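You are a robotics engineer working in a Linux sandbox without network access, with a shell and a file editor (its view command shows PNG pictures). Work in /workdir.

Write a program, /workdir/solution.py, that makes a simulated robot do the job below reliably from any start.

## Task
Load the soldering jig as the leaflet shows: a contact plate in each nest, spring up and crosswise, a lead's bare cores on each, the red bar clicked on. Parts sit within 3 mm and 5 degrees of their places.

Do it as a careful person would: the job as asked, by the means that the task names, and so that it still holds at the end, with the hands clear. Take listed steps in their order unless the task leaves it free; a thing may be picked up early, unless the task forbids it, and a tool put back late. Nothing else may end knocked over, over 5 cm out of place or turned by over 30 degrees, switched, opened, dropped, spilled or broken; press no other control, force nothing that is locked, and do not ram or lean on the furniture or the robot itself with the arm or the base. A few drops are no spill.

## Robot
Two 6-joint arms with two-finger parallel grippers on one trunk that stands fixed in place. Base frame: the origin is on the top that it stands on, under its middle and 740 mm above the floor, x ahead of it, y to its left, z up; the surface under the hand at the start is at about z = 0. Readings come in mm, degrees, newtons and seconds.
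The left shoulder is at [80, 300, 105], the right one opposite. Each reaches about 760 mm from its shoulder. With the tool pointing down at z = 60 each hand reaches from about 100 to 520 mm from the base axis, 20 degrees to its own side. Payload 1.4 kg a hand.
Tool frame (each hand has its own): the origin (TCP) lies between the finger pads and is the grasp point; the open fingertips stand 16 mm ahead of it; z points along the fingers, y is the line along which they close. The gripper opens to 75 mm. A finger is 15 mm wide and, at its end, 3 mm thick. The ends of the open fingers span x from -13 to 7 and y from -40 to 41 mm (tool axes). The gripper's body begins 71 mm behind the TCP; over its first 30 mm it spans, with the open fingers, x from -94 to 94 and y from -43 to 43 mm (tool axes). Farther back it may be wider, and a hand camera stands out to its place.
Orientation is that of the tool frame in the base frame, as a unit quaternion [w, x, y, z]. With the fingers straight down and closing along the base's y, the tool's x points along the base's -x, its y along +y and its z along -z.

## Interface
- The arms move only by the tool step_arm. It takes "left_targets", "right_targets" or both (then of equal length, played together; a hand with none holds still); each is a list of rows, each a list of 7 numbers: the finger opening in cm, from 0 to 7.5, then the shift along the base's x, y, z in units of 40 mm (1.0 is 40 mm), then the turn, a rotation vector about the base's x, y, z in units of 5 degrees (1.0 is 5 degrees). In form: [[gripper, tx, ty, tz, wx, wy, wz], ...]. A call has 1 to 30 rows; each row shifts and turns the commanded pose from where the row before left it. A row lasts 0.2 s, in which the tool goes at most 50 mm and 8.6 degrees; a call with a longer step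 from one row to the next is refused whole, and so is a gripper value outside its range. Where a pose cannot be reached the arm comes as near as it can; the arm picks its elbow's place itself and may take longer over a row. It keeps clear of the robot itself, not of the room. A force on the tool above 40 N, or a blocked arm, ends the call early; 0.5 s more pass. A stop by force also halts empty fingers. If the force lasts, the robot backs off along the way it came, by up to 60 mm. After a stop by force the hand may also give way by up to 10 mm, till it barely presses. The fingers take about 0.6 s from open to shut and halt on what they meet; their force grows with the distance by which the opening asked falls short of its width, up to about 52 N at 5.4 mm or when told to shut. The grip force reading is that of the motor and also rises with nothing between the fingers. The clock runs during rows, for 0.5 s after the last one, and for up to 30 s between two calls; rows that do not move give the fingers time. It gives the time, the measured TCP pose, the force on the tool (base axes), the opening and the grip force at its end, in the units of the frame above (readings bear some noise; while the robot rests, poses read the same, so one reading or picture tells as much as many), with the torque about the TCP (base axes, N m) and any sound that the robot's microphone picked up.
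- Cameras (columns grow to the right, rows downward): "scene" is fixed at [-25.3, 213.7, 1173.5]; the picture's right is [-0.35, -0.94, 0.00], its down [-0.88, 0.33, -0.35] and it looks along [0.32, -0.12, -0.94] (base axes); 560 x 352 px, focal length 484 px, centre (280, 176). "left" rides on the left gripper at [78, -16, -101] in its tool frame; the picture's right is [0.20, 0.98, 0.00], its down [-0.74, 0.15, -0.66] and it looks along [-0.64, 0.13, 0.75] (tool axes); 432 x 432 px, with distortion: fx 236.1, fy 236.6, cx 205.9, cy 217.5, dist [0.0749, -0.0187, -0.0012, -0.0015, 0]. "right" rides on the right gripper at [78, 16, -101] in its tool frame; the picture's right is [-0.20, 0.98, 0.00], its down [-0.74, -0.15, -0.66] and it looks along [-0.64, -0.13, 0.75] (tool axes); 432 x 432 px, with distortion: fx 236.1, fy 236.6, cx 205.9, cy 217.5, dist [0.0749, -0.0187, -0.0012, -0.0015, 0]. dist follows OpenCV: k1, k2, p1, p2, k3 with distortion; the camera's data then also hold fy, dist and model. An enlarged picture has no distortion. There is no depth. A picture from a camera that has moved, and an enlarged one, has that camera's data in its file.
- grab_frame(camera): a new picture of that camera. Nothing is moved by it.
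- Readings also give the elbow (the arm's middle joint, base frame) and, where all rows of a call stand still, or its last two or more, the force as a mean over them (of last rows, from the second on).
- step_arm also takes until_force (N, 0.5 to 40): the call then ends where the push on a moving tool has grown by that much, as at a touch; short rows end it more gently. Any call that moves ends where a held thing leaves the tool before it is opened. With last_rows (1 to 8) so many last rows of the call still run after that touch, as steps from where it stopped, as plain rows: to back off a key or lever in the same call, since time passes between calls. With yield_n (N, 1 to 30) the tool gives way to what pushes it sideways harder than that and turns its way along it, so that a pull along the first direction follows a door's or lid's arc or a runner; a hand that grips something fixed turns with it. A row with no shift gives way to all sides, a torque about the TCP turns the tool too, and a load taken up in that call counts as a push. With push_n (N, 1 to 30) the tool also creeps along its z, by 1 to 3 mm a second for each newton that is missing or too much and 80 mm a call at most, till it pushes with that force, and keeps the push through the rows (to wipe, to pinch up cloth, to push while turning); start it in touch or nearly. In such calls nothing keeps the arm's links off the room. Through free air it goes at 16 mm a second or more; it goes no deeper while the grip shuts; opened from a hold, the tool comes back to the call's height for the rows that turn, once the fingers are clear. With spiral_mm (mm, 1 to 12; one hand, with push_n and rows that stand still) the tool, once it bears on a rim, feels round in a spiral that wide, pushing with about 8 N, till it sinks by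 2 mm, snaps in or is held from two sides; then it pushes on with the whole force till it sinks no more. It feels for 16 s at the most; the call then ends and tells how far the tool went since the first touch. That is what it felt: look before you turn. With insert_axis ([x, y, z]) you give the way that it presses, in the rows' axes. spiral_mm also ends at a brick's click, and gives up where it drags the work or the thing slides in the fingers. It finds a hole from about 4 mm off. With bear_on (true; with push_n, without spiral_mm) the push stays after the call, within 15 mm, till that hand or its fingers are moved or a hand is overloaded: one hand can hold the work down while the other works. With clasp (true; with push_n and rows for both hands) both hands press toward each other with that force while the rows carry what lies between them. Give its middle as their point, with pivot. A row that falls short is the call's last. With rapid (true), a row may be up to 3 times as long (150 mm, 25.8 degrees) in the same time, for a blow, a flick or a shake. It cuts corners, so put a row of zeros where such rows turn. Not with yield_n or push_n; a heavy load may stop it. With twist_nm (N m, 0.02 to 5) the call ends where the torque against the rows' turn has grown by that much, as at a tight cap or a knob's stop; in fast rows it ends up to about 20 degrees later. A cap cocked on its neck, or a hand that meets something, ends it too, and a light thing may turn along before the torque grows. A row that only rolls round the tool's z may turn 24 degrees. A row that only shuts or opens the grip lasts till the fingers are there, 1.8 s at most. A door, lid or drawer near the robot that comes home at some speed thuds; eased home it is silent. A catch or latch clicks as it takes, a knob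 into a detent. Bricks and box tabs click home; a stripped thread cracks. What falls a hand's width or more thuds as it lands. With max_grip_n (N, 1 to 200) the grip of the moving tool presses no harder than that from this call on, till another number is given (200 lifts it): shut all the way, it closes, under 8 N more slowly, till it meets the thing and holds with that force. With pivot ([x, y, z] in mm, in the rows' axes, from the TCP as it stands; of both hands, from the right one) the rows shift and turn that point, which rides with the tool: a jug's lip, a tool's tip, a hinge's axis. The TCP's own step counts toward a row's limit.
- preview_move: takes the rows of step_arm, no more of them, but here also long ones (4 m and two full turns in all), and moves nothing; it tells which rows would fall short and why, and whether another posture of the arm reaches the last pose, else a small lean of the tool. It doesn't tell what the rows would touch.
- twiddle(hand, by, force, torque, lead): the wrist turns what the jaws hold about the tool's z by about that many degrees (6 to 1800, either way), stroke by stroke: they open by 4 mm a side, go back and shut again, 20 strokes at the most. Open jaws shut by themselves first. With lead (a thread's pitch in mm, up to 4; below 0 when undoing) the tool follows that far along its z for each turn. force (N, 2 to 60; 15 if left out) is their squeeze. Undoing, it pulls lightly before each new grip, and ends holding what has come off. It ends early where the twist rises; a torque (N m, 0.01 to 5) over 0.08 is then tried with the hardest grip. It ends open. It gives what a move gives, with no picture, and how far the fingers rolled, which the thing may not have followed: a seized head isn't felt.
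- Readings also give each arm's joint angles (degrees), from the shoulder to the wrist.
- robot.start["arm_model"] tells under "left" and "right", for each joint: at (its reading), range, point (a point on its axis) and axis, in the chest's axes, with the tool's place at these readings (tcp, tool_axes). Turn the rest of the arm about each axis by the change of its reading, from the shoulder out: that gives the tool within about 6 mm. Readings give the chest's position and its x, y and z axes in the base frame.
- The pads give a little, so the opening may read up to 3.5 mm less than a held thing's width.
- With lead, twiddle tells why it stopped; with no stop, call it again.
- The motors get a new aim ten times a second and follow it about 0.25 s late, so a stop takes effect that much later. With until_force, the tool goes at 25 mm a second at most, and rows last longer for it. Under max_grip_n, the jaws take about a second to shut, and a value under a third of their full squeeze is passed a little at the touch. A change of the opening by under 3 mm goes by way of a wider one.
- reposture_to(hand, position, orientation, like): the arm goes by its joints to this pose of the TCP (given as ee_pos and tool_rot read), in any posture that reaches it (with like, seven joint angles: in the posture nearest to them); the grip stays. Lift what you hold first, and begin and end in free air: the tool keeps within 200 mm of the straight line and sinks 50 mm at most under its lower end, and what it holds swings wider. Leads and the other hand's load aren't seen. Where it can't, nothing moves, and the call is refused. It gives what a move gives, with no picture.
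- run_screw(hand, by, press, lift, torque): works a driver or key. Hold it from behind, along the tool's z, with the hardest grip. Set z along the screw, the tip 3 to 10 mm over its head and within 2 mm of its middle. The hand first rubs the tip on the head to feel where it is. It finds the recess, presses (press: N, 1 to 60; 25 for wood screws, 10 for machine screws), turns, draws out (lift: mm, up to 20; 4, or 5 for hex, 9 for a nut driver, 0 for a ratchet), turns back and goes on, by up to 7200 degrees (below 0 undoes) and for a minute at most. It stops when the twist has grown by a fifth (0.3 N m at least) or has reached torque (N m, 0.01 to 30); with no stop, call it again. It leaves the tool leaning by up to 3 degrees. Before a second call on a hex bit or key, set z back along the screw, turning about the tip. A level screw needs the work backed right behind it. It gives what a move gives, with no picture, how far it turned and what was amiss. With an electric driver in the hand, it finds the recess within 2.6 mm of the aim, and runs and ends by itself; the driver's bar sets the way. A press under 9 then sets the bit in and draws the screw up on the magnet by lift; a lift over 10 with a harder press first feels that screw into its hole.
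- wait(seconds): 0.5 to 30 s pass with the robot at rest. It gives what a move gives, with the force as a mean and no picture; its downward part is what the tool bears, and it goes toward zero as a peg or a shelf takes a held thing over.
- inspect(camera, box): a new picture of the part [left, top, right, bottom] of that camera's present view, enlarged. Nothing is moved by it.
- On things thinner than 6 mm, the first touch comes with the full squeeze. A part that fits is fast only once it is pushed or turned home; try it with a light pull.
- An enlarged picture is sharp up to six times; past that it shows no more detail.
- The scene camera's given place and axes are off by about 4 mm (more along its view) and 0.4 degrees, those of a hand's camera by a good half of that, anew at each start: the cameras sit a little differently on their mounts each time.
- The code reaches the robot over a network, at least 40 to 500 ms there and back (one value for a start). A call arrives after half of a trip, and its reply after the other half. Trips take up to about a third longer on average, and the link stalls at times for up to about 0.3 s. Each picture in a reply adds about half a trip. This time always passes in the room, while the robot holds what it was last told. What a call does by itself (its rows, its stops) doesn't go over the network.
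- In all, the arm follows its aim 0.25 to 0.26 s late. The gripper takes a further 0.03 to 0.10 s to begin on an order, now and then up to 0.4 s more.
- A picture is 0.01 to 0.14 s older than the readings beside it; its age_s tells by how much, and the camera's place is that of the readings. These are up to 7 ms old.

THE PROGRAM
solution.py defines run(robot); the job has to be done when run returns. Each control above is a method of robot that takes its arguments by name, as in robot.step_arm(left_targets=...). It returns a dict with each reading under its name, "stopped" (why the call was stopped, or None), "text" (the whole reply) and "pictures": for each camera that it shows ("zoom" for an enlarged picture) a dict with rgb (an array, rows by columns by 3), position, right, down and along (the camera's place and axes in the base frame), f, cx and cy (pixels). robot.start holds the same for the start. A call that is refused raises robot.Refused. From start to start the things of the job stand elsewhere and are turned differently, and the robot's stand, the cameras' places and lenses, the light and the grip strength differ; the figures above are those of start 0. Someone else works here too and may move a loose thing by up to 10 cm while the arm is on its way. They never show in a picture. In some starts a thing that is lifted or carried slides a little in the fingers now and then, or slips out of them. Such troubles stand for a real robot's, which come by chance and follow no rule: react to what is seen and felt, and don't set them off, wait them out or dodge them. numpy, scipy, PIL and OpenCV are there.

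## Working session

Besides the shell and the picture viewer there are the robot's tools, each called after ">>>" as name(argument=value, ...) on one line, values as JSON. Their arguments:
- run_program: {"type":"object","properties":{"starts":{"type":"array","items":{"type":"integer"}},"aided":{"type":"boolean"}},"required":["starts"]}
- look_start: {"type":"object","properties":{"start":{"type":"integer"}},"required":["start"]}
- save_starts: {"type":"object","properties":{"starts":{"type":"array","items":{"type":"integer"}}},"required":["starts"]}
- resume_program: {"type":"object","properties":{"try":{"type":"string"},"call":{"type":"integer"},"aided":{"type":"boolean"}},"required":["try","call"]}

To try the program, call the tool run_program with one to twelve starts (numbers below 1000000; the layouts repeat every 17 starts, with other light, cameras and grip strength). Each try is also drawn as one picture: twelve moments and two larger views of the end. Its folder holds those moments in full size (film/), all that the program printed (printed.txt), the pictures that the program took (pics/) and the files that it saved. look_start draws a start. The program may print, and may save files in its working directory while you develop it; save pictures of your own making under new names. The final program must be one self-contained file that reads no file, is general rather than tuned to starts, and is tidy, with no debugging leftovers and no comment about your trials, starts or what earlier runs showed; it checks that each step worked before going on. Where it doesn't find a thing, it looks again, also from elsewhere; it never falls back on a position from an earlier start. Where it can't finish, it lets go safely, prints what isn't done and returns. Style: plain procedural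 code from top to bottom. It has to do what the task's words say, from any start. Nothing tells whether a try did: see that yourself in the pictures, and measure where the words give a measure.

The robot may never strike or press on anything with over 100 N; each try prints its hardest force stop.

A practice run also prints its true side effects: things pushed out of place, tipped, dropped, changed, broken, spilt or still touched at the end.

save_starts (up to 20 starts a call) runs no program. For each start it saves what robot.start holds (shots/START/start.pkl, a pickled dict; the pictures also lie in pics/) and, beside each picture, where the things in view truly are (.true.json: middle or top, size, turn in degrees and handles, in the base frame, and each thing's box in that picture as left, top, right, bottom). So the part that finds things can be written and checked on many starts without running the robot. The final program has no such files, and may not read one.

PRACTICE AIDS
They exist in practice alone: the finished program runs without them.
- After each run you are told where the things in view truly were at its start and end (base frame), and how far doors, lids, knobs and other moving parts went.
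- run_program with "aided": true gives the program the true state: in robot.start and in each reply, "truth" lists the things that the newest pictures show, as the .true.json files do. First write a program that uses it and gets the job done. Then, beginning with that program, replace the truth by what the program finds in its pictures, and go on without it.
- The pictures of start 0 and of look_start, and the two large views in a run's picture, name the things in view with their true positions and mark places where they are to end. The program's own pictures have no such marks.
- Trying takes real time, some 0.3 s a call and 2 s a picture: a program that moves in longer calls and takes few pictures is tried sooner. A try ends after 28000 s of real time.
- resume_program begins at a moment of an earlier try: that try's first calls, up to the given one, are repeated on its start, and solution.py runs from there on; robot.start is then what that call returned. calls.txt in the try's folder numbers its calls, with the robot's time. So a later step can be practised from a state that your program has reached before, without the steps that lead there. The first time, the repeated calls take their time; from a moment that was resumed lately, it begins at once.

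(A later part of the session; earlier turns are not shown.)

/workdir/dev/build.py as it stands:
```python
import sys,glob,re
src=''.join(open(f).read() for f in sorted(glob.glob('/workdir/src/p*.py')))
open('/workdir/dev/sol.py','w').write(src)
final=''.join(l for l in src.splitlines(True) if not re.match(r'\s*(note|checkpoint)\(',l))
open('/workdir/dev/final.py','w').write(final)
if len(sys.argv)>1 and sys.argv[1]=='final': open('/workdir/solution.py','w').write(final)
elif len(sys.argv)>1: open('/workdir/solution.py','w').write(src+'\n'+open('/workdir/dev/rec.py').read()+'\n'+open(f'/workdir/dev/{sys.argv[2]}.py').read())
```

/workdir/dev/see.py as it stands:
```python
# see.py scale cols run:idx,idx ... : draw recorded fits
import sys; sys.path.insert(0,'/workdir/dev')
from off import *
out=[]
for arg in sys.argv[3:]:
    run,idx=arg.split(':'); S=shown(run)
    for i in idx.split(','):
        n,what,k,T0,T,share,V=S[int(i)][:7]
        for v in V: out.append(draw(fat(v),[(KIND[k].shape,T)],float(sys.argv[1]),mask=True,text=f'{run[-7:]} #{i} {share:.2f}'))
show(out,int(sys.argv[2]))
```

```bash
cd /workdir; for s in 88 94; do grep -v -E 'align|option|checkpoint' runs/027_start$s/log.txt | grep -A17 -m1 'plan lead left None' | cut -c1-210; echo; done; grep -v -E 'align|option|checkpoint' runs/027_start96/log.txt | awk '/plan bar/{f=1} f' | cut -c1-210
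```

```text
271 598 plan lead left None [-71.3 508.1   6.5] tilt 1 [ 115.6   -0.    11.8  -31.3    0.2 -177.2] 16
273 621 sight lead #40 at [ 46.9 455.8  11. ] yaw -178 tilt 1 moved [ 3.1  0.3 -0.1 -0.   0.2 -0. ] share 0.79/63 TRUE [341.0, 701.0, 5.0] y92.0 t1
274 626 at grasp [ 1.5 -2.   1.3] [-0.3  0.3  0.2]
275 629 at grasp [0.4 0.1 1.6] [ 0.1 -0.6  0. ]
276 631 shut 4.90
277 632 lifted 4.90 [-1.1 -2.  -0.9]
278 632 sight lead #41 at [ 47.5 454.8  36.8] yaw -178 tilt 1 moved [ 0.6 -0.3  0.4  0.  -0.  -0.1] share 0.76/40 TRUE [341.0, 701.0, 30.0] y92.0 t1
280 635 sight lead #42 at [-71.3 508.5  44.3] yaw 178 tilt 1 moved [ 0.1 -0.2  1.2 -0.  -0.4 -0.1] share 0.77/40 TRUE [223.0, 760.0, 35.0] y88.0 t1
285 647 sight lead #43 at [-66.4 513.    7.3] yaw 178 tilt 1 moved [3.4 1.  0.1 0.  0.4 0. ] share 0.67/65 TRUE [224.0, 763.0, 5.0] y89.0 t1
285 647 left [4.9 4.9 0.8 1.  0.3 0.2]
285 647 plan lead left 3 [-92.8  50.   29. ] tilt 0 [58.6 -0.2 11.3  1.1 10.   0.1] 16
287 658 sight lead #44 at [-73.2 511.9   7.4] yaw 178 tilt 1 moved [-6.8 -1.1  0.1 -0.  -0.1  0. ] share 0.70/89 TRUE [224.0, 763.0, 5.0] y89.0 t1
288 663 at grasp [-4.6  1.9  5.3] [-0.3 -2.2  0.4]
289 666 at grasp [-4.5  1.7  5. ] [-0.9  1.1  3.5]
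290 669 at grasp [-3.5  2.1  5.1] [-0.1  0.   1.1]
295 677 examine lead #45 at [-72.6 512.9  12.3] yaw 178 tilt 1 moved [ 0.6  1.   4.9 -1.   0.2 -0.1] share 0.97/332 TRUE [224.0, 763.0, 5.0] y89.0 t1
295 677 plan lead left 3 [-92.8  50.   29. ] tilt 0 [58.6 -0.  11.3  0.2 10.   0. ] 16
297 688 sight lead #46 at [-72.9 513.   12.1] yaw 179 tilt 1 moved [-0.3  0.2 -0.1 -0.  -0.   0.2] share 0.63/91 TRUE [224.0, 763.0, 5.0] y89.0 t1

264 504 plan lead left None [-223.   521.7    6.5] tilt 1 [111.5  -0.   10.7   0.   -0.  180. ] 16
266 526 sight lead #44 at [-26.1 183.8  16.7] yaw -150 tilt 0 moved [ 0.5  0.8 -0.1 -0.   0.   0. ] share 0.63/62 TRUE [278.0, 391.0, 16.0] y120.0 t1
267 530 at grasp [-1.7 -0.   2.6] [1.1 0.  1.6]
268 533 at grasp [-1.8  0.3  2.1] [-1.7  0.4  2.8]
269 535 at grasp [-1.6  0.1  2.2] [-1.8  0.   3.5]
270 537 shut 5.20
270 537 rock
273 542 lifted 5.20 [ 0.5 -0.2 -0.8]
274 542 sight lead #45 at [-22.  186.2  45.9] yaw -151 tilt 1 moved [-0.   0.2  0.4  0.1 -0.2  0.2] share 0.67/37 TRUE [282.0, 393.0, 43.0] y120.0 t2
276 547 sight lead #46 at [-219.1  521.3   44.2] yaw -29 tilt 2 moved [-0.1 -0.1  1.1  0.2  0.3  0. ] share 0.71/37 TRUE [232.0, 726.0, 34.0] y-119.0 t1
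281 556 sight lead #47 at [-221.   521.5    7.2] yaw -29 tilt 2 moved [-1.   0.2 -0.1 -0.  -0.1  0.2] share 0.66/63 TRUE [232.0, 726.0, 5.0] y-119.0 t1
281 556 left [ 2.  -0.2  0.7  0.9 -0.5 -0.4]
281 556 plan lead left 2 [-92.8   0.   29. ] tilt 0 [58.6  0.2 11.3 -1.  10.  -0.1] 16
283 567 sight lead #48 at [-218.   520.5    7.4] yaw -29 tilt 2 moved [ 3.  -0.9  0.2  0.1  0.1 -0.2] share 0.61/90 TRUE [232.0, 726.0, 5.0] y-119.0 t1
284 571 at grasp [-3.5  3.   6.4] [0.9 0.7 1.5]
285 574 at grasp [-3.1  2.6  6.1] [0.8 0.3 3.9]
286 576 at grasp [-1.8  2.9  5.9] [-0.2 -1.   3.5]
291 583 examine lead #49 at [-216.   526.     9.4] yaw -29 tilt 2 moved [ 2.   5.5  2.  -0.8  0.7 -0.2] share 1.08/336 TRUE [232.0, 726.0, 5.0] y-119.0 t1

504 1148 plan bar right 1 [21.8  0.  31.7] tilt 0 [ -1.6   0.   29.3   0.  -10.    0. ] 28
506 1157 sight bar #99 at [ -75.1 -456.9    1. ] yaw 13 tilt 1 moved [ 0.6  0.4 -0.4 -0.1  0.3  0.1] share 0.60/119 TRUE [252.0, -407.0, 14.0] y-167.0 t0
507 1162 at grasp [-1.6 -0.9  1.6] [ 1.8 -0.2  0.3]
508 1164 shut 15.40
509 1165 lifted 15.40 [-0.2  0.8 -2. ]
510 1165 sight bar #100 at [ -75.7 -456.7   29.2] yaw 12 tilt 1 moved [-0.1 -0.7 -0.4 -0.1  0.4 -0.3] share 0.63/57 TRUE [252.0, -406.0, 43.0] y-167.0 t1
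513 1170 sight bar #101 at [19.9  0.  67.7] yaw 91 tilt 0 moved [-0.   0.1 -0.3  0.  -0.2  0. ] share 0.49/58 TRUE [347.0, 49.0, 83.0] y-89.0 t1
515 1176 hover [-1.4 -0.7  0.2 -0.2  0.3  0.4]
517 1179 hover [-0.1 -0.1 -1.4 -0.1  0.1  0.1]
523 1193 sight bar #102 at [21.8  1.  32.7] yaw 90 tilt 1 moved [-0.1  0.2 -0.   0.2 -0.1  0.1] share 0.44/58 TRUE [349.0, 50.0, 48.0] y-90.0 t1
523 1193 down [-1.  -1.8 -1.5] [ 0.   1.   1.   0.6 -0.3  0.2]
527 1198 sight bar #103 at [20.1 -2.  38.3] yaw 90 tilt 1 moved [-1.7 -3.   5.6 -0.1  0.7  0. ] share 0.52/104 TRUE [349.0, 50.0, 46.0] y-90.0 t0
527 1198 left [-1.7 -2.   6.6  0.5  0.4  0.2]
527 1198 plan bar left 1 [21.8  0.  31.7] tilt 0 [ -0.5   0.   28.5   0.    0.  180. ] 28
532 1216 examine bar #104 at [21.9 -0.  33.5] yaw 90 tilt 0 moved [ 1.8  2.  -4.8 -0.6 -0.2 -0.1] share 0.48/398 TRUE [349.0, 50.0, 46.0] y-90.0 t0
534 1222 sight bar #105 at [22.4  1.2 33. ] yaw 90 tilt 3 moved [ 0.5  1.3 -0.5  0.3  2.8  0.2] share 0.47/124 TRUE [349.0, 50.0, 46.0] y-90.0 t0
535 1228 at grasp [-3.1  0.1  4.4] [-0.4  0.6  0.4]
536 1231 at grasp [-0.5 -1.  -1.7] [ 0.3 -0.5 -0.5]
537 1232 shut 15.60
538 1234 lifted 15.60 [-1.3  1.3 -2.1]
539 1234 sight bar #106 at [23.1 -0.8 60.1] yaw 90 tilt 3 moved [ 0.2 -1.2  1.  -0.2  0.1 -0.3] share 0.60/50 TRUE [352.0, 48.0, 72.0] y-90.0 t3
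542 1236 sight bar #107 at [23.7  3.2 63.1] yaw 90 tilt 1 moved [-0.1 -0.   0.4 -0.4  0.1 -0.1] share 0.63/50 TRUE [351.0, 53.0, 75.0] y-90.0 t1
544 1241 hover [ 1.   3.1 -1.  -0.1  0.3  0.2]
546 1244 hover [ 0.4  0.8  0.6 -0.1  0.1  0.1]
550 1258    ! None ['heard: snap'] snap
554 1261 sight bar #108 at [21.5  1.  32.3] yaw 90 tilt 1 moved [ 0.2  0.6 -0.2  0.7  0.4  0.1] share 0.55/114 TRUE [349.0, 50.0, 45.0] y-90.0 t0
554 1261 left [-0.3  1.   0.6  0.6  0.5  0.1]
556 1271 CLICKED ['snap']
```

```bash
cd /workdir && sort -k2 -n -r tmp/mem.txt | head -2 | cut -c1-150; python3 dev/build.py dev t_job; du -sh runs; df -h . | tail -1
```

```text
21:43:57 2872 1114 478/20.2/python3.13 457/17.4/python3.13 450/17.2/python3.13 435/18.9/python3.13 
21:51:57 2871 1115 478/18.5/python3.13 457/16.5/python3.13 451/16.2/python3.13 448/29.1/python3.13 
4.1G	runs
/dev/vda        252G  5.8G   76G   8% /
```

```bash
cd /workdir && grep -E '^23:[1-5]' tmp/mem.txt | sort -k2 -n -r | head -2 | cut -c1-150
```

```text
23:42:01 2394 1592 259/13.2/python3.13 249/11.9/python3.13 246/12.7/python3.13 245/14.1/python3.13 
23:34:01 2383 1603 259/13.4/python3.13 249/13.4/python3.13 245/14.3/python3.13 245/15.1/python3.13 
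```

>>> run_program(starts=[111,115,104,102,106,107,108,112,118,128,132,103], aided=true)

```text
start 111: the program ran to its end; ended at 1327 s after 696 calls; force stops 0; side effects: none; picture: runs/028_start111/film.png
truly, at the start (base frame, mm): riveted contact plate middle [402.0, -123.0, 7.0], turned -145.0 degrees; stripped lead middle [357.0, 632.0, 21.0], turned -93.0 degrees; riveted contact plate middle [366.0, 261.0, 19.0], turned 147.0 degrees; stripped lead middle [355.0, 585.0, 21.0], turned -93.0 degrees; riveted contact plate middle [395.0, -30.0, 7.0], turned -92.0 degrees; stripped lead middle [287.0, 765.0, 5.0], turned 49.0 degrees; riveted contact plate middle [463.0, 198.0, 19.0], turned 57.0 degrees; stripped lead middle [350.0, 491.0, 21.0], turned -93.0 degrees; riveted contact plate middle [503.0, 2.0, 7.0], turned 173.0 degrees; stripped lead middle [278.0, 391.0, 16.0], turned 120.0 degrees; clamp bar middle [179.0, -227.0, 14.0], turned -88.0 degrees; leaflet middle [637.0, 275.0, 133.0], turned -91.0 degrees; shut rosin tin middle [630.0, -260.0, 11.0], turned -65.0 degrees; lead rack middle [352.0, 538.0, 11.0], turned -93.0 degrees; plate board middle [424.0, -1.0, 9.0], turned -74.0 degrees; plate board middle [320.0, -15.0, 9.0], turned -90.0 degrees
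truly, at the end (base frame, mm): riveted contact plate middle [495.0, 150.0, 29.0], turned 180.0 degrees; stripped lead middle [366.0, 300.0, 27.0], turned -90.0 degrees; riveted contact plate middle [496.0, 299.0, 29.0], turned -180.0 degrees; stripped lead middle [366.0, 350.0, 27.0], turned -90.0 degrees; riveted contact plate middle [495.0, 201.0, 29.0], turned -180.0 degrees; stripped lead middle [366.0, 200.0, 27.0], turned -90.0 degrees; riveted contact plate middle [496.0, 349.0, 29.0], turned 180.0 degrees; stripped lead middle [366.0, 250.0, 27.0], turned -90.0 degrees; riveted contact plate middle [496.0, 249.0, 29.0], turned 180.0 degrees; stripped lead middle [366.0, 150.0, 27.0], turned -90.0 degrees; clamp bar middle [399.0, 250.0, 45.0], turned 90.0 degrees; lead rack middle [352.0, 538.0, 11.0], turned -93.0 degrees; leaflet middle [637.0, 275.0, 133.0], turned -91.0 degrees
The jig is loaded and the bar has clicked on.

start 115: the program ran to its end; ended at 1962 s after 1112 calls; force stops 0; side effects: none; picture: runs/028_start115/film.png
truly, at the start (base frame, mm): riveted contact plate middle [459.0, -125.0, 12.0], turned -146.0 degrees; stripped lead middle [214.0, 652.0, 5.0], turned 55.0 degrees; riveted contact plate middle [315.0, 64.0, 19.0], turned -60.0 degrees; stripped lead middle [320.0, 502.0, 21.0], turned -99.0 degrees; riveted contact plate middle [318.0, 186.0, 19.0], turned -52.0 degrees; stripped lead middle [313.0, 456.0, 21.0], turned -99.0 degrees; riveted contact plate middle [223.0, -56.0, 7.0], turned 118.0 degrees; stripped lead middle [306.0, 409.0, 21.0], turned -99.0 degrees; stripped lead middle [299.0, 363.0, 21.0], turned -99.0 degrees; clamp bar middle [400.0, -279.0, 14.0], turned -23.0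 degrees; lead rack middle [312.0, 456.0, 11.0], turned -99.0 degrees; plate board middle [426.0, -113.0, 9.0], turned -87.0 degrees; plate board middle [320.0, -115.0, 9.0], turned -90.0 degrees; shut rosin tin middle [630.0, -360.0, 11.0], turned -65.0 degrees; half-used wire spool middle [660.0, -250.0, 14.0], turned 110.0 degrees; taped grommet carton middle [650.0, 650.0, 43.0], turned -94.0 degrees
truly, at the end (base frame, mm): riveted contact plate middle [496.0, 250.0, 29.0], turned 180.0 degrees; stripped lead middle [366.0, 250.0, 27.0], turned -90.0 degrees; riveted contact plate middle [496.0, 50.0, 29.0], turned 180.0 degrees; stripped lead middle [366.0, 50.0, 27.0], turned -90.0 degrees; riveted contact plate middle [495.0, 101.0, 29.0], turned 180.0 degrees; stripped lead middle [366.0, 200.0, 27.0], turned -90.0 degrees; riveted contact plate middle [496.0, 149.0, 29.0], turned -180.0 degrees; stripped lead middle [366.0, 100.0, 27.0], turned -90.0 degrees; riveted contact plate middle [495.0, 199.0, 29.0], turned -180.0 degrees; stripped lead middle [366.0, 150.0, 27.0], turned -90.0 degrees; clamp bar middle [417.0, 145.0, 43.0], turned 90.0 degrees; lead rack middle [312.0, 456.0, 11.0], turned -99.0 degrees; plate board middle [320.0, -115.0, 9.0], turned -90.0 degrees; plate board middle [426.0, -113.0, 9.0], turned -87.0 degrees; shut rosin tin middle [630.0, -360.0, 11.0], turned -65.0 degrees
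Not done: the bar is not on.

start 104: the program ran to its end; ended at 1220 s after 600 calls; force stops 0; side effects: none; picture: runs/028_start104/film.png
truly, at the start (base frame, mm): riveted contact plate middle [390.0, -122.0, 7.0], turned 15.0 degrees; stripped lead middle [256.0, 501.0, 5.0], turned 112.0 degrees; riveted contact plate middle [196.0, 73.0, 19.0], turned -62.0 degrees; stripped lead middle [366.0, 453.0, 21.0], turned -76.0 degrees; riveted contact plate middle [348.0, -22.0, 19.0], turned 87.0 degrees; stripped lead middle [377.0, 408.0, 21.0], turned -76.0 degrees; riveted contact plate middle [406.0, -69.0, 19.0], turned -79.0 degrees; stripped lead middle [389.0, 362.0, 21.0], turned -76.0 degrees; riveted contact plate middle [394.0, -398.0, 7.0], turned 28.0 degrees; stripped lead middle [382.0, 275.0, 5.0], turned -91.0 degrees; clamp bar middle [373.0, -348.0, 14.0], turned 0.0 degrees; plate board middle [370.0, -215.0, 9.0], turned -90.0 degrees; lead rack middle [377.0, 407.0, 11.0], turned -76.0 degrees; plate board middle [270.0, -215.0, 9.0], turned -90.0 degrees; half-used wire spool middle [610.0, -350.0, 14.0], turned 110.0 degrees; leaflet middle [592.0, 34.0, 133.0], turned -92.0 degrees
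truly, at the end (base frame, mm): riveted contact plate middle [446.0, -1.0, 29.0], turned 180.0 degrees; stripped lead middle [316.0, -50.0, 27.0], turned -90.0 degrees; riveted contact plate middle [446.0, 99.0, 29.0], turned -180.0 degrees; stripped lead middle [316.0, 150.0, 27.0], turned -90.0 degrees; riveted contact plate middle [445.0, 51.0, 29.0], turned 179.0 degrees; stripped lead middle [316.0, 0.0, 27.0], turned -90.0 degrees; riveted contact plate middle [446.0, 150.0, 29.0], turned -180.0 degrees; stripped lead middle [316.0, 50.0, 27.0], turned -90.0 degrees; riveted contact plate middle [446.0, -50.0, 29.0], turned 179.0 degrees; stripped lead middle [316.0, 100.0, 27.0], turned -90.0 degrees; clamp bar middle [349.0, 50.0, 45.0], turned 90.0 degrees; lead rack middle [377.0, 407.0, 11.0], turned -76.0 degrees; plate board middle [270.0, -215.0, 9.0], turned -90.0 degrees; plate board middle [370.0, -215.0, 9.0], turned -90.0 degrees; shut rosin tin middle [580.0, -460.0, 11.0], turned -65.0 degrees; taped grommet carton middle [600.0, 550.0, 43.0], turned -94.0 degrees
The jig is loaded and the bar has clicked on.

start 102: the program ran to its end; ended at 1740 s after 990 calls; force stops 0; side effects: none; picture: runs/028_start102/film.png
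truly, at the start (base frame, mm): stripped lead middle [287.0, 460.0, 5.0], turned -38.0 degrees; riveted contact plate middle [503.0, -192.0, 7.0], turned 92.0 degrees; stripped lead middle [411.0, 379.0, 21.0], turned -74.0 degrees; riveted contact plate middle [229.0, -300.0, 7.0], turned 1.0 degrees; stripped lead middle [256.0, 30.0, 17.0], turned 177.0 degrees; riveted contact plate middle [386.0, -70.0, 19.0], turned 169.0 degrees; stripped lead middle [443.0, 43.0, 17.0], turned 2.0 degrees; riveted contact plate middle [427.0, -247.0, 25.0], turned 104.0 degrees; stripped lead middle [371.0, 254.0, 20.0], turned -84.0 degrees; clamp bar middle [438.0, -452.0, 14.0], turned -36.0 degrees; lead rack middle [423.0, 334.0, 11.0], turned -74.0 degrees; plate board middle [433.0, -242.0, 9.0], turned -90.0 degrees; plate board middle [320.0, -265.0, 9.0], turned -90.0 degrees; half-used wire spool middle [660.0, -400.0, 14.0], turned 110.0 degrees; taped grommet carton middle [650.0, 500.0, 43.0], turned -94.0 degrees; shut rosin tin middle [630.0, -510.0, 11.0], turned -65.0 degrees
truly, at the end (base frame, mm): riveted contact plate middle [496.0, 50.0, 29.0], turned -179.0 degrees; stripped lead middle [366.0, 50.0, 27.0], turned -90.0 degrees; stripped lead middle [366.0, 0.0, 27.0], turned -90.0 degrees; stripped lead middle [366.0, 100.0, 27.0], turned -90.0 degrees; stripped lead middle [366.0, -100.0, 27.0], turned -90.0 degrees; riveted contact plate middle [495.0, 1.0, 29.0], turned 180.0 degrees; stripped lead middle [366.0, -50.0, 27.0], turned -90.0 degrees; clamp bar middle [399.0, 0.0, 45.0], turned 90.0 degrees; lead rack middle [423.0, 334.0, 11.0], turned -74.0 degrees; plate board middle [320.0, -265.0, 9.0], turned -90.0 degrees; plate board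 middle [435.0, -242.0, 9.0], turned -90.0 degrees; shut rosin tin middle [630.0, -510.0, 11.0], turned -65.0 degrees; taped grommet carton middle [650.0, 500.0, 43.0], turned -94.0 degrees
The jig is loaded and the bar has clicked on.

start 106: the program ran to its end; ended at 1313 s after 695 calls; force stops 0; side effects: none; picture: runs/028_start106/film.png
truly, at the start (base frame, mm): riveted contact plate middle [380.0, 151.0, 19.0], turned 115.0 degrees; stripped lead middle [310.0, 660.0, 21.0], turned -88.0 degrees; riveted contact plate middle [408.0, -105.0, 14.0], turned -2.0 degrees; stripped lead middle [311.0, 613.0, 21.0], turned -88.0 degrees; riveted contact plate middle [262.0, -91.0, 7.0], turned -164.0 degrees; stripped lead middle [260.0, 725.0, 5.0], turned 83.0 degrees; riveted contact plate middle [349.0, 269.0, 19.0], turned -71.0 degrees; stripped lead middle [314.0, 519.0, 21.0], turned -88.0 degrees; stripped lead middle [316.0, 472.0, 21.0], turned -88.0 degrees; clamp bar middle [373.0, -221.0, 14.0], turned -32.0 degrees; leaflet middle [638.0, 260.0, 133.0], turned -92.0 degrees; shut rosin tin middle [630.0, -260.0, 11.0], turned -65.0 degrees; lead rack middle [312.0, 566.0, 11.0], turned -88.0 degrees; plate board middle [423.0, -9.0, 9.0], turned -92.0 degrees; plate board middle [320.0, -15.0, 9.0], turned -90.0 degrees; half-used wire spool middle [660.0, -150.0, 14.0], turned 110.0 degrees
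truly, at the end (base frame, mm): riveted contact plate middle [496.0, 199.0, 29.0], turned -180.0 degrees; stripped lead middle [366.0, 350.0, 27.0], turned -90.0 degrees; stripped lead middle [366.0, 200.0, 27.0], turned -90.0 degrees; riveted contact plate middle [495.0, 250.0, 29.0], turned -180.0 degrees; stripped lead middle [366.0, 300.0, 27.0], turned -90.0 degrees; riveted contact plate middle [496.0, 301.0, 29.0], turned -180.0 degrees; stripped lead middle [365.0, 150.0, 27.0], turned -90.0 degrees; riveted contact plate middle [495.0, 350.0, 29.0], turned 180.0 degrees; stripped lead middle [366.0, 250.0, 27.0], turned -90.0 degrees; clamp bar middle [399.0, 250.0, 45.0], turned -90.0 degrees; lead rack middle [312.0, 566.0, 11.0], turned -88.0 degrees
The jig is loaded and the bar has clicked on.

start 107: the program ran to its end; ended at 1136 s after 556 calls; force stops 0; side effects: none; picture: runs/028_start107/film.png
truly, at the start (base frame, mm): riveted contact plate middle [241.0, 52.0, 7.0], turned -120.0 degrees; stripped lead middle [272.0, 741.0, 5.0], turned 105.0 degrees; riveted contact plate middle [372.0, -11.0, 7.0], turned 47.0 degrees; stripped lead middle [367.0, 619.0, 21.0], turned -97.0 degrees; riveted contact plate middle [470.0, 127.0, 19.0], turned 1.0 degrees; stripped lead middle [246.0, 296.0, 17.0], turned 169.0 degrees; riveted contact plate middle [453.0, 204.0, 19.0], turned 139.0 degrees; stripped lead middle [355.0, 525.0, 21.0], turned -97.0 degrees; riveted contact plate middle [421.0, 47.0, 7.0], turned -81.0 degrees; stripped lead middle [349.0, 479.0, 21.0], turned -97.0 degrees; clamp bar middle [225.0, -164.0, 14.0], turned -11.0 degrees; leaflet middle [635.0, 264.0, 133.0], turned -89.0 degrees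; shut rosin tin middle [630.0, -260.0, 11.0], turned -65.0 degrees; plate board middle [428.0, -40.0, 9.0], turned -85.0 degrees; lead rack middle [360.0, 572.0, 11.0], turned -97.0 degrees; plate board middle [320.0, -15.0, 9.0], turned -90.0 degrees
truly, at the end (base frame, mm): riveted contact plate middle [496.0, 350.0, 29.0], turned -180.0 degrees; stripped lead middle [366.0, 350.0, 27.0], turned -90.0 degrees; riveted contact plate middle [496.0, 251.0, 29.0], turned -180.0 degrees; stripped lead middle [366.0, 150.0, 27.0], turned -90.0 degrees; riveted contact plate middle [496.0, 149.0, 29.0], turned 180.0 degrees; stripped lead middle [366.0, 300.0, 27.0], turned -90.0 degrees; riveted contact plate middle [496.0, 300.0, 29.0], turned 180.0 degrees; stripped lead middle [366.0, 200.0, 27.0], turned -90.0 degrees; riveted contact plate middle [495.0, 200.0, 29.0], turned 180.0 degrees; stripped lead middle [366.0, 250.0, 27.0], turned -90.0 degrees; clamp bar middle [399.0, 250.0, 45.0], turned -90.0 degrees; lead rack middle [360.0, 572.0, 11.0], turned -97.0 degrees
The jig is loaded and the bar has clicked on.

start 108: the program ran to its end; ended at 1021 s after 543 calls; force stops 0; side effects: none; picture: runs/028_start108/film.png
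truly, at the start (base frame, mm): riveted contact plate middle [402.0, -273.0, 7.0], turned -79.0 degrees; stripped lead middle [230.0, 394.0, 5.0], turned -57.0 degrees; riveted contact plate middle [328.0, -313.0, 5.0], turned 12.0 degrees; stripped lead middle [222.0, 73.0, 5.0], turned 91.0 degrees; riveted contact plate middle [191.0, -444.0, 12.0], turned 113.0 degrees; stripped lead middle [239.0, 212.0, 21.0], turned -94.0 degrees; riveted contact plate middle [288.0, -457.0, 7.0], turned -26.0 degrees; stripped lead middle [236.0, 166.0, 21.0], turned -94.0 degrees; riveted contact plate middle [292.0, -121.0, 19.0], turned 104.0 degrees; stripped lead middle [395.0, -63.0, 17.0], turned -3.0 degrees; clamp bar middle [321.0, -545.0, 14.0], turned 5.0 degrees; plate board middle [194.0, -384.0, 9.0], turned -92.0 degrees; lead rack middle [238.0, 212.0, 11.0], turned -94.0 degrees; taped grommet carton middle [600.0, 400.0, 43.0], turned -94.0 degrees; plate board middle [380.0, -375.0, 9.0], turned -86.0 degrees; shut rosin tin middle [580.0, -610.0, 11.0], turned -65.0 degrees
truly, at the end (base frame, mm): riveted contact plate middle [446.0, -149.0, 29.0], turned -180.0 degrees; stripped lead middle [316.0, 0.0, 27.0], turned -90.0 degrees; riveted contact plate middle [445.0, 0.0, 29.0], turned -180.0 degrees; stripped lead middle [316.0, -150.0, 27.0], turned -90.0 degrees; riveted contact plate middle [446.0, -100.0, 29.0], turned -180.0 degrees; stripped lead middle [316.0, -50.0, 27.0], turned -90.0 degrees; riveted contact plate middle [446.0, -201.0, 29.0], turned 180.0 degrees; stripped lead middle [316.0, -100.0, 27.0], turned -90.0 degrees; riveted contact plate middle [446.0, -50.0, 29.0], turned 180.0 degrees; stripped lead middle [316.0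, -200.0, 27.0], turned -90.0 degrees; clamp bar middle [349.0, -100.0, 45.0], turned 90.0 degrees; plate board middle [194.0, -384.0, 9.0], turned -92.0 degrees; plate board middle [380.0, -375.0, 9.0], turned -86.0 degrees; lead rack middle [238.0, 212.0, 11.0], turned -94.0 degrees; taped grommet carton middle [600.0, 400.0, 43.0], turned -94.0 degrees; shut rosin tin middle [580.0, -610.0, 11.0], turned -65.0 degrees
The jig is loaded and the bar has clicked on.

start 112: the program ran to its end; ended at 1326 s after 578 calls; force stops 0; side effects: none; picture: runs/028_start112/film.png
truly, at the start (base frame, mm): riveted contact plate middle [466.0, -168.0, 13.0], turned -178.0 degrees; stripped lead middle [140.0, 520.0, 5.0], turned 10.0 degrees; riveted contact plate middle [328.0, -295.0, 23.0], turned 41.0 degrees; stripped lead middle [256.0, 385.0, 21.0], turned -75.0 degrees; riveted contact plate middle [446.0, -275.0, 21.0], turned 140.0 degrees; stripped lead middle [268.0, 339.0, 21.0], turned -75.0 degrees; riveted contact plate middle [282.0, -340.0, 7.0], turned -102.0 degrees; stripped lead middle [280.0, 294.0, 21.0], turned -75.0 degrees; riveted contact plate middle [339.0, 22.0, 19.0], turned 1.0 degrees; stripped lead middle [208.0, 25.0, 17.0], turned -177.0 degrees; clamp bar middle [299.0, -411.0, 14.0], turned -178.0 degrees; plate board middle [428.0, -267.0, 9.0], turned -68.0 degrees; plate board middle [320.0, -306.0, 9.0], turned -92.0 degrees; lead rack middle [268.0, 339.0, 11.0], turned -75.0 degrees; half-used wire spool middle [610.0, -400.0, 14.0], turned 110.0 degrees; taped grommet carton middle [600.0, 500.0, 43.0], turned -94.0 degrees
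truly, at the end (base frame, mm): riveted contact plate middle [446.0, 100.0, 29.0], turned -180.0 degrees; stripped lead middle [316.0, 50.0, 27.0], turned -90.0 degrees; riveted contact plate middle [446.0, -51.0, 29.0], turned 180.0 degrees; stripped lead middle [316.0, -50.0, 27.0], turned -90.0 degrees; riveted contact plate middle [446.0, 0.0, 29.0], turned 179.0 degrees; stripped lead middle [316.0, 0.0, 27.0], turned -90.0 degrees; riveted contact plate middle [446.0, -99.0, 29.0], turned 180.0 degrees; stripped lead middle [316.0, -100.0, 27.0], turned -90.0 degrees; riveted contact plate middle [446.0, 49.0, 29.0], turned -180.0 degrees; stripped lead middle [316.0, 100.0, 27.0], turned -90.0 degrees; clamp bar middle [349.0, 0.0, 45.0], turned -90.0 degrees; lead rack middle [268.0, 339.0, 11.0], turned -75.0 degrees; plate board middle [320.0, -306.0, 9.0], turned -92.0 degrees; plate board middle [428.0, -267.0, 9.0], turned -68.0 degrees; shut rosin tin middle [580.0, -510.0, 11.0], turned -65.0 degrees; taped grommet carton middle [600.0, 500.0, 43.0], turned -94.0 degrees
The jig is loaded and the bar has clicked on.

start 118: the program ran to its end; ended at 944 s after 512 calls; force stops 0; side effects: none; picture: runs/028_start118/film.png
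truly, at the start (base frame, mm): riveted contact plate middle [297.0, -157.0, 19.0], turned -140.0 degrees; stripped lead middle [309.0, 418.0, 5.0], turned -87.0 degrees; riveted contact plate middle [218.0, -286.0, 7.0], turned -1.0 degrees; stripped lead middle [391.0, 306.0, 21.0], turned -92.0 degrees; riveted contact plate middle [286.0, -244.0, 7.0], turned 64.0 degrees; stripped lead middle [389.0, 259.0, 21.0], turned -92.0 degrees; riveted contact plate middle [199.0, -98.0, 19.0], turned 76.0 degrees; stripped lead middle [388.0, 212.0, 21.0], turned -92.0 degrees; riveted contact plate middle [427.0, -322.0, 17.0], turned 159.0 degrees; stripped lead middle [303.0, 7.0, 17.0], turned 169.0 degrees; clamp bar middle [156.0, -504.0, 14.0], turned -148.0 degrees; lead rack middle [389.0, 259.0, 11.0], turned -92.0 degrees; plate board middle [408.0, -346.0, 9.0], turned -107.0 degrees; plate board middle [270.0, -315.0, 9.0], turned -90.0 degrees; taped grommet carton middle [600.0, 450.0, 43.0], turned -94.0 degrees; leaflet middle [584.0, -95.0, 133.0], turned -91.0 degrees
truly, at the end (base frame, mm): riveted contact plate middle [446.0, 1.0, 29.0], turned 180.0 degrees; stripped lead middle [316.0, 0.0, 27.0], turned -90.0 degrees; riveted contact plate middle [446.0, -100.0, 29.0], turned 180.0 degrees; stripped lead middle [316.0, -50.0, 27.0], turned -90.0 degrees; riveted contact plate middle [446.0, -151.0, 29.0], turned 180.0 degrees; stripped lead middle [316.0, -100.0, 27.0], turned -90.0 degrees; riveted contact plate middle [445.0, 51.0, 29.0], turned -180.0 degrees; stripped lead middle [316.0, -150.0, 27.0], turned -90.0 degrees; riveted contact plate middle [446.0, -51.0, 29.0], turned 180.0 degrees; stripped lead middle [316.0, 50.0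, 27.0], turned -90.0 degrees; clamp bar middle [349.0, -50.0, 45.0], turned 90.0 degrees; plate board middle [270.0, -315.0, 9.0], turned -90.0 degrees; plate board middle [408.0, -346.0, 9.0], turned -107.0 degrees; lead rack middle [389.0, 259.0, 11.0], turned -92.0 degrees; shut rosin tin middle [580.0, -560.0, 11.0], turned -65.0 degrees; taped grommet carton middle [600.0, 450.0, 43.0], turned -94.0 degrees
The jig is loaded and the bar has clicked on.

start 128: the program ran to its end; ended at 984 s after 534 calls; force stops 0; side effects: none; picture: runs/028_start128/film.png
truly, at the start (base frame, mm): riveted contact plate middle [402.0, -123.0, 7.0], turned -145.0 degrees; riveted contact plate middle [366.0, 261.0, 19.0], turned 147.0 degrees; stripped lead middle [355.0, 585.0, 21.0], turned -93.0 degrees; riveted contact plate middle [395.0, -30.0, 7.0], turned -92.0 degrees; stripped lead middle [287.0, 765.0, 5.0], turned 49.0 degrees; riveted contact plate middle [463.0, 198.0, 19.0], turned 57.0 degrees; stripped lead middle [350.0, 491.0, 21.0], turned -93.0 degrees; riveted contact plate middle [503.0, 2.0, 7.0], turned 173.0 degrees; stripped lead middle [278.0, 391.0, 16.0], turned 120.0 degrees; clamp bar middle [179.0, -227.0, 14.0], turned -88.0 degrees; leaflet middle [637.0, 275.0, 133.0], turned -91.0 degrees; shut rosin tin middle [630.0, -260.0, 11.0], turned -65.0 degrees; lead rack middle [352.0, 538.0, 11.0], turned -93.0 degrees; plate board middle [424.0, -1.0, 9.0], turned -74.0 degrees; plate board middle [320.0, -15.0, 9.0], turned -90.0 degrees
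truly, at the end (base frame, mm): riveted contact plate middle [495.0, 151.0, 29.0], turned 180.0 degrees; stripped lead middle [366.0, 250.0, 27.0], turned -90.0 degrees; riveted contact plate middle [495.0, 299.0, 29.0], turned -180.0 degrees; stripped lead middle [366.0, 350.0, 27.0], turned -90.0 degrees; riveted contact plate middle [495.0, 201.0, 29.0], turned -180.0 degrees; stripped lead middle [366.0, 200.0, 27.0], turned -90.0 degrees; riveted contact plate middle [495.0, 349.0, 29.0], turned -180.0 degrees; stripped lead middle [366.0, 300.0, 27.0], turned -90.0 degrees; riveted contact plate middle [496.0, 250.0, 29.0], turned 180.0 degrees; stripped lead middle [366.0, 150.0, 27.0], turned -90.0 degrees; clamp bar middle [399.0, 250.0, 45.0], turned 90.0 degrees; lead rack middle [352.0, 539.0, 11.0], turned -93.0 degrees; leaflet middle [637.0, 275.0, 133.0], turned -91.0 degrees
The jig is loaded and the bar has clicked on.

start 132: the program ran to its end; ended at 1333 s after 622 calls; force stops 0; side effects: none; picture: runs/028_start132/film.png
truly, at the start (base frame, mm): riveted contact plate middle [459.0, -125.0, 12.0], turned -146.0 degrees; stripped lead middle [214.0, 652.0, 5.0], turned 55.0 degrees; riveted contact plate middle [315.0, 64.0, 19.0], turned -60.0 degrees; stripped lead middle [320.0, 502.0, 21.0], turned -99.0 degrees; riveted contact plate middle [318.0, 186.0, 19.0], turned -52.0 degrees; stripped lead middle [313.0, 456.0, 21.0], turned -99.0 degrees; riveted contact plate middle [223.0, -56.0, 7.0], turned 118.0 degrees; stripped lead middle [306.0, 409.0, 21.0], turned -99.0 degrees; riveted contact plate middle [511.0, -19.0, 12.0], turned -58.0 degrees; stripped lead middle [299.0, 363.0, 21.0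], turned -99.0 degrees; clamp bar middle [400.0, -279.0, 14.0], turned -23.0 degrees; lead rack middle [312.0, 456.0, 11.0], turned -99.0 degrees; plate board middle [426.0, -113.0, 9.0], turned -87.0 degrees; plate board middle [320.0, -115.0, 9.0], turned -90.0 degrees; shut rosin tin middle [630.0, -360.0, 11.0], turned -65.0 degrees; half-used wire spool middle [660.0, -250.0, 14.0], turned 110.0 degrees
truly, at the end (base frame, mm): riveted contact plate middle [495.0, 250.0, 29.0], turned -180.0 degrees; stripped lead middle [366.0, 250.0, 27.0], turned -90.0 degrees; riveted contact plate middle [496.0, 50.0, 29.0], turned -180.0 degrees; stripped lead middle [366.0, 200.0, 27.0], turned -90.0 degrees; riveted contact plate middle [495.0, 101.0, 29.0], turned 180.0 degrees; stripped lead middle [366.0, 100.0, 27.0], turned -90.0 degrees; riveted contact plate middle [496.0, 149.0, 29.0], turned 180.0 degrees; stripped lead middle [366.0, 50.0, 27.0], turned -90.0 degrees; riveted contact plate middle [496.0, 199.0, 29.0], turned -180.0 degrees; stripped lead middle [366.0, 150.0, 27.0], turned -90.0 degrees; clamp bar middle [399.0, 150.0, 45.0], turned 90.0 degrees; lead rack middle [312.0, 456.0, 11.0], turned -99.0 degrees; plate board middle [320.0, -115.0, 9.0], turned -90.0 degrees; plate board middle [426.0, -113.0, 9.0], turned -87.0 degrees; shut rosin tin middle [630.0, -360.0, 11.0], turned -65.0 degrees
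The jig is loaded and the bar has clicked on.

start 103: the program ran to its end; ended at 926 s after 519 calls; force stops 0; side effects: none; picture: runs/028_start103/film.png
truly, at the start (base frame, mm): riveted contact plate middle [352.0, 183.0, 19.0], turned -148.0 degrees; stripped lead middle [432.0, 581.0, 5.0], turned -86.0 degrees; riveted contact plate middle [363.0, 91.0, 19.0], turned 86.0 degrees; stripped lead middle [378.0, 490.0, 21.0], turned -95.0 degrees; riveted contact plate middle [319.0, 23.0, 19.0], turned 54.0 degrees; stripped lead middle [374.0, 443.0, 21.0], turned -95.0 degrees; riveted contact plate middle [225.0, -123.0, 7.0], turned 136.0 degrees; stripped lead middle [312.0, 381.0, 21.0], turned 83.0 degrees; riveted contact plate middle [260.0, 27.0, 19.0], turned 155.0 degrees; stripped lead middle [272.0, 324.0, 8.0], turned -87.0 degrees; clamp bar middle [222.0, -201.0, 14.0], turned 180.0 degrees; lead rack middle [373.0, 443.0, 11.0], turned -95.0 degrees; plate board middle [420.0, -115.0, 9.0], turned -90.0 degrees; plate board middle [320.0, -115.0, 9.0], turned -90.0 degrees; shut rosin tin middle [630.0, -360.0, 11.0], turned -65.0 degrees; half-used wire spool middle [660.0, -250.0, 14.0], turned 110.0 degrees
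truly, at the end (base frame, mm): riveted contact plate middle [496.0, 101.0, 29.0], turned 180.0 degrees; stripped lead middle [366.0, 200.0, 27.0], turned -90.0 degrees; riveted contact plate middle [496.0, 150.0, 29.0], turned 180.0 degrees; stripped lead middle [366.0, 50.0, 27.0], turned -90.0 degrees; riveted contact plate middle [496.0, 49.0, 29.0], turned -179.0 degrees; stripped lead middle [366.0, 100.0, 27.0], turned -90.0 degrees; riveted contact plate middle [496.0, 250.0, 29.0], turned -180.0 degrees; stripped lead middle [366.0, 150.0, 27.0], turned -90.0 degrees; riveted contact plate middle [495.0, 201.0, 29.0], turned -180.0 degrees; stripped lead middle [366.0, 250.0, 27.0], turned -90.0 degrees; clamp bar middle [399.0, 150.0, 45.0], turned -90.0 degrees; lead rack middle [370.0, 445.0, 11.0], turned -96.0 degrees; plate board middle [320.0, -115.0, 9.0], turned -90.0 degrees
The jig is loaded and the bar has clicked on.
```

```bash
cd /workdir; python3 dev/sumry.py 028 | sed "s/\[\"heard: [a-z]*\"\]//g; s/\['heard: [a-z, ]*'\]//g; s/ LOADEDc\{10\}/ |/; s/Pldc/P/g; s/Lldc/L/g; s/Prdc/P/g; s/Lrdc/L/g"; grep -v -E 'align|option|checkpoint' runs/028_start115/log.txt | awk '/LOADED/{f=1} f' | grep -v confirm | cut -c1-200 | head -70
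```

```text
028_start102  SURVEY12 P?0.31 P Pr?0.23 xp0.30 xp0.31 SURVEY9 P P xp0.25 xp0.27 SURVEY8 xp0.29 xp0.32 SURVEY7 xp0.24 xp0.31 SURVEY8 xp0.25 Pr~!(stopped in row 2 (right hand): the held thing left)?0.21 Plddc xl0.14 xl0.20 Ll~ Lr xl0.36 SURVEY6 xl0.21 xl0.17 SURVEY7 xl0.18 xl0.20 L L L L L LOADEDcccc?0.36cccccc Br!( snap)
028_start103  SURVEY12 P P P Pl?0.36dc Pl~ P xl0.16 xl0.14 L L Ll~ rock L L L | Br~ Bld!( snap)p
028_start104  SURVEY12 P P Pl P P Prdddc xl0.22 xl0.22 Lldddc L L L L | xb0.14 xb0.14 SURVEY1 Brd!( snap)p
028_start106  SURVEY12 Pldd?0.34d?0.33dd?0.34dc P P P Pr~ Pr~ P L L Ll?0.09?0.11 xl0.09 xl0.08 L L xl0.08 xl0.05 SURVEY2 Ll Lc L | Br~ Bldp!( snap)p
028_start107  SURVEY13 P Pldddcc P P P P xl0.16 xl0.18 L Ll~ L L L L | Blddp!( snap)p
028_start108  SURVEY12 P P P Pr~ Pl~?0.32 Pl~?0.34?0.32 P P xl0.17 xl0.16 L L L Ll~ L L | Br Brdp!( snap)p
028_start111  SURVEY13 Pl?0.35dc Pr~ Plddc P P P xl0.16 xl0.16 L L L Ll~ rock Lr~ Ll?0.30 xl0.15 xl0.19 Ll?0.33 Ll~?0.21 Ll~!(stopped in row 13 (left hand): the arm was blocked)!( thud)!(['left hand out of reach, approached as far a)?0.13!(['left hand out of reach, approached as far a)!(stopped in row 18 (left hand): the arm was blocked) SURVEY5 xl0.16 xl0.16 Ll~?0.34 xl0.25 Ll~!(["left hand out of reach, approached as far a) xl0.27 Ll~!(stopped in row 2 (left hand): the arm was blocked;) L L | Br~ Bld!( snap)p
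028_start112  SURVEY12 P P Pr~ Plddc Prddddddc P xl0.18 xl0.18 L L Llddddddc L Ll~ L | Brd!( snap)p
028_start115  SURVEY11 P Pr~ P xp0.27 Pr~ P Plddc Pl~ P L L L L L | Brddd?0.28 xb0.27 xb0.27 SURVEY1 xb0.31 xb0.32 SURVEY1 xb0.28 xb0.23 SURVEY1 xb0.25 xb0.23 SURVEY1 xb0.30 xb0.29 SURVEY1 xb0.32 xb0.32 SURVEY1 xb0.24 xb0.24 SURVEY1 xb0.28 xb0.24
028_start118  SURVEY12 P P Prddc Pr~ P P xl0.23 xl0.20 L L L L L | Brd!( snap)p
028_start128  SURVEY12 P Plc Pr~ P P P L L L L Ll~ rock L | Br~ Bldd!( snap)
028_start132  SURVEY12 P xp0.33 Pr~ P Pr~ P P xp0.35 xp0.35 SURVEY8 Pl~?0.24 P xl0.14 xl0.23 L L L L L | Brd!( snap)
466 924 LOADED
501 962 examine bar #98 at [  23.6 -429.7    2. ] yaw 157 tilt 1 moved [ 1.6  0.3  2.   1.1 -0.7  0.8] share 0.60/398 TRUE [400.0, -279.0, 14.0] y-23.0 t0
501 962 plan bar right 0 [21.8  0.  31.7] tilt 0 [  6.5  -0.   29.   54.1  -0.  171.7] 28
503 970 sight bar #99 at [  24.7 -430.8    0.8] yaw 157 tilt 1 moved [ 1.1 -1.1 -1.2 -0.4  0.   0.1] share 0.56/138 TRUE [400.0, -279.0, 14.0] y-23.0 t0
504 974 at grasp [-0.3  1.6  0. ] [-0.4 -0.2 -1. ]
505 976 at grasp [-0.3  1.1 -0. ] [-0.9 -0.4 -1. ]
506 978 shut 15.60
507 979 lifted 15.60 [ 0.1  0.4 -1.6]
508 979 sight bar #100 at [  24.1 -434.5   26.5] yaw 157 tilt 1 moved [ 2.1 -2.8 -1.5  0.1  0.8 -0.2] share 0.62/72 TRUE [397.0, -280.0, 41.0] y-23.0 t1
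511 985 sight bar #101 at [20.6 -3.8 60.6] yaw -90 tilt 1 moved [-0.1  0.6 -0.2  0.2 -0.2  0.1] share 0.59/72 TRUE [396.0, 141.0, 76.0] y90.0 t1
513 989 hover [ 0.2 -2.  -7.4 -0.7  0.4 -0.3]
515 992 hover [-0.9 -3.3 -3.3 -0.8  0.5 -0.3]
517 995 hover [-0.4 -3.  -2.9 -0.5  0.2 -0.3]
519 998 hover [ 0.4 -1.6  2.1 -0.2 -0.   0. ]
525 1011 sight bar #102 at [22.9  0.7 45.2] yaw -90 tilt 1 moved [-0.2  0.  -0.1 -1.2  0.1  0.1] share 0.64/72 TRUE [398.0, 145.0, 62.0] y90.0 t1
525 1011 down [-1.4 -1.5  1.6] [ 1.1  0.7 13.5 -0.3 -0.9 -0.2]
527 1014 hover [-2.2 -0.3 -2.4 -0.4  0.3  0.1]
529 1017 hover [-2.  -0.1 -4.8 -0.3  0.3  0.3]
531 1020 hover [-1.3  0.7 -1.  -0.1  0.1  0.1]
533 1023 hover [-1.5  0.5 -6.3 -0.4  0.4  0.2]
539 1035 sight bar #103 at [23.3  2.3 45.3] yaw -90 tilt 1 moved [ 0.1 -0.2 -0.3 -1.3  0.1 -0. ] share 0.58/72 TRUE [398.0, 146.0, 62.0] y90.0 t1
539 1035 down [2.  2.1 6.3] [ 1.5  2.3 13.6 -0.2 -0.9  0. ]
541 1039 hover [-2.4 -0.5 -7.8 -0.6  0.4  0.2]
543 1042 hover [-1.7 -0.8 -3.5 -0.4  0.2  0.1]
545 1045 hover [-1.8 -0.5 -5.5 -0.6  0.4  0.1]
547 1048 hover [-1.2  0.4 -1.2 -0.3  0.1  0.2]
553 1060 sight bar #104 at [23.6  1.8 45.2] yaw -90 tilt 1 moved [ 0.1 -0.2  0.1 -1.2  0.1 -0. ] share 0.56/71 TRUE [400.0, 145.0, 62.0] y90.0 t1
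553 1060 down [-2.3 -2.2  2.6] [ 1.8  1.8 13.5 -0.  -0.8  0.1]
558 1066 sight bar #105 at [31.1  2.9 20.5] yaw -92 tilt 9 moved [  6.7  -0.  -13.9  -5.7  -6.3  -1.4] share 0.28/151 TRUE [417.0, 145.0, 43.0] y90.0 t84
558 1066 left [ 2.6  2.9  2.7  1.  -1.7 -0. ]
562 1072 examine bar #106 at [36.1 -6.8 34.8] yaw -89 tilt 1 moved [11.7 -9.8  0.4  0.3  1.4  0.9] share 0.27/390 TRUE [417.0, 145.0, 43.0] y90.0 t84
566 1078 examine bar #107 at [ 36.4 -15.3  34.2] yaw -90 tilt 1 moved [ 11.9 -18.2  -0.2  -0.1   2.9   0.5] share 0.27/382 TRUE [417.0, 145.0, 43.0] y90.0 t84
638 1188 spotted b[52 -8 12]0.29
643 1206 examine bar #108 at [46.8 -7.  17.3] yaw 90 tilt 4 moved [-5.2  1.  17.3 -0.3 -4.3 -3.3] share 0.31/346 TRUE [417.0, 145.0, 43.0] y90.0 t84
647 1212 examine bar #109 at [47.2 -6.5 13.9] yaw 89 tilt 4 moved [-4.8  1.5 13.9 -1.8 -3.5 -3.4] share 0.32/335 TRUE [417.0, 145.0, 43.0] y90.0 t84
718 1316 spotted b[48  6 12]0.27
723 1333 examine bar #110 at [41.3 13.7 25.6] yaw 89 tilt 1 moved [-6.7  7.7 25.6 -1.1  0.1 -0.9] share 0.28/388 TRUE [417.0, 145.0, 43.0] y90.0 t84
727 1338 examine bar #111 at [49.8 -7.8 15.6] yaw 88 tilt 3 moved [  1.8 -13.8  15.6  -1.7   2.8  -1.9] share 0.23/310 TRUE [417.0, 145.0, 43.0] y90.0 t84
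798 1440 spotted b[48  6 12]0.29
803 1456 examine bar #112 at [38.4 -5.1 30.1] yaw 89 tilt 5 moved [ -9.6 -11.1  30.1  -1.1   4.6  -0.7] share 0.25/378 TRUE [417.0, 145.0, 43.0] y90.0 t84
807 1461 examine bar #113 at [50.9 -8.1 14.1] yaw 88 tilt 2 moved [  2.9 -14.1  14.1  -1.7   1.5  -1.8] share 0.23/316 TRUE [417.0, 145.0, 43.0] y90.0 t84
878 1564 spotted b[ 50 -10  12]0.27
883 1584 examine bar #114 at [47.  -3.4 16.2] yaw 90 tilt 4 moved [-3.   6.6 16.2  2.5 -3.4 -3.2] share 0.30/327 TRUE [417.0, 145.0, 43.0] y90.0 t84
887 1589 examine bar #115 at [47.7 -4.5 15.3] yaw 90 tilt 5 moved [-2.3  5.5 15.3  3.2 -3.8 -3.1] share 0.29/331 TRUE [417.0, 145.0, 43.0] y90.0 t84
958 1693 spotted b[ 52 -10  12]0.26
963 1712 examine bar #116 at [47.4 -6.8 18. ] yaw 90 tilt 4 moved [-4.6  3.2 18.   0.  -4.5 -3.3] share 0.32/331 TRUE [417.0, 145.0, 43.0] y90.0 t84
967 1718 examine bar #117 at [47.1 -5.  13.9] yaw 90 tilt 4 moved [-4.9  5.  13.9  2.6 -3.2 -3.2] share 0.32/331 TRUE [417.0, 145.0, 43.0] y90.0 t84
1030 1813 spotted b[48  0 12]0.32
1035 1832 examine bar #118 at [40.5 -4.  26. ] yaw 90 tilt 4 moved [-7.5 -4.  26.  -0.   4.3 -0.3] share 0.24/388 TRUE [417.0, 145.0, 43.0] y90.0 t84
1039 1837 examine bar #119 at [40.3 -4.5 26. ] yaw 90 tilt 4 moved [-7.7 -4.5 26.   0.3  3.7 -0.1] share 0.24/389 TRUE [417.0, 145.0, 43.0] y90.0 t84
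1102 1931 spotted b[48  0 12]0.31
1107 1950 examine bar #120 at [39.3 -6.2 30. ] yaw 90 tilt 0 moved [-8.7 -6.2 30.   0.1 -0.5 -0.2] share 0.28/381 TRUE [417.0, 145.0, 43.0] y90.0 t84
1111 1957 examine bar #121 at [50.8 -7.7 14.4] yaw 88 tilt 2 moved [ 2.8 -7.7 14.4 -1.8  1.2 -2. ] share 0.24/316 TRUE [417.0, 145.0, 43.0] y90.0 t84
```

```bash
cd /workdir && python3 dev/see.py 0.9 4 028_start115:99,100,101,102,105,106
```

```text
(no output)
```

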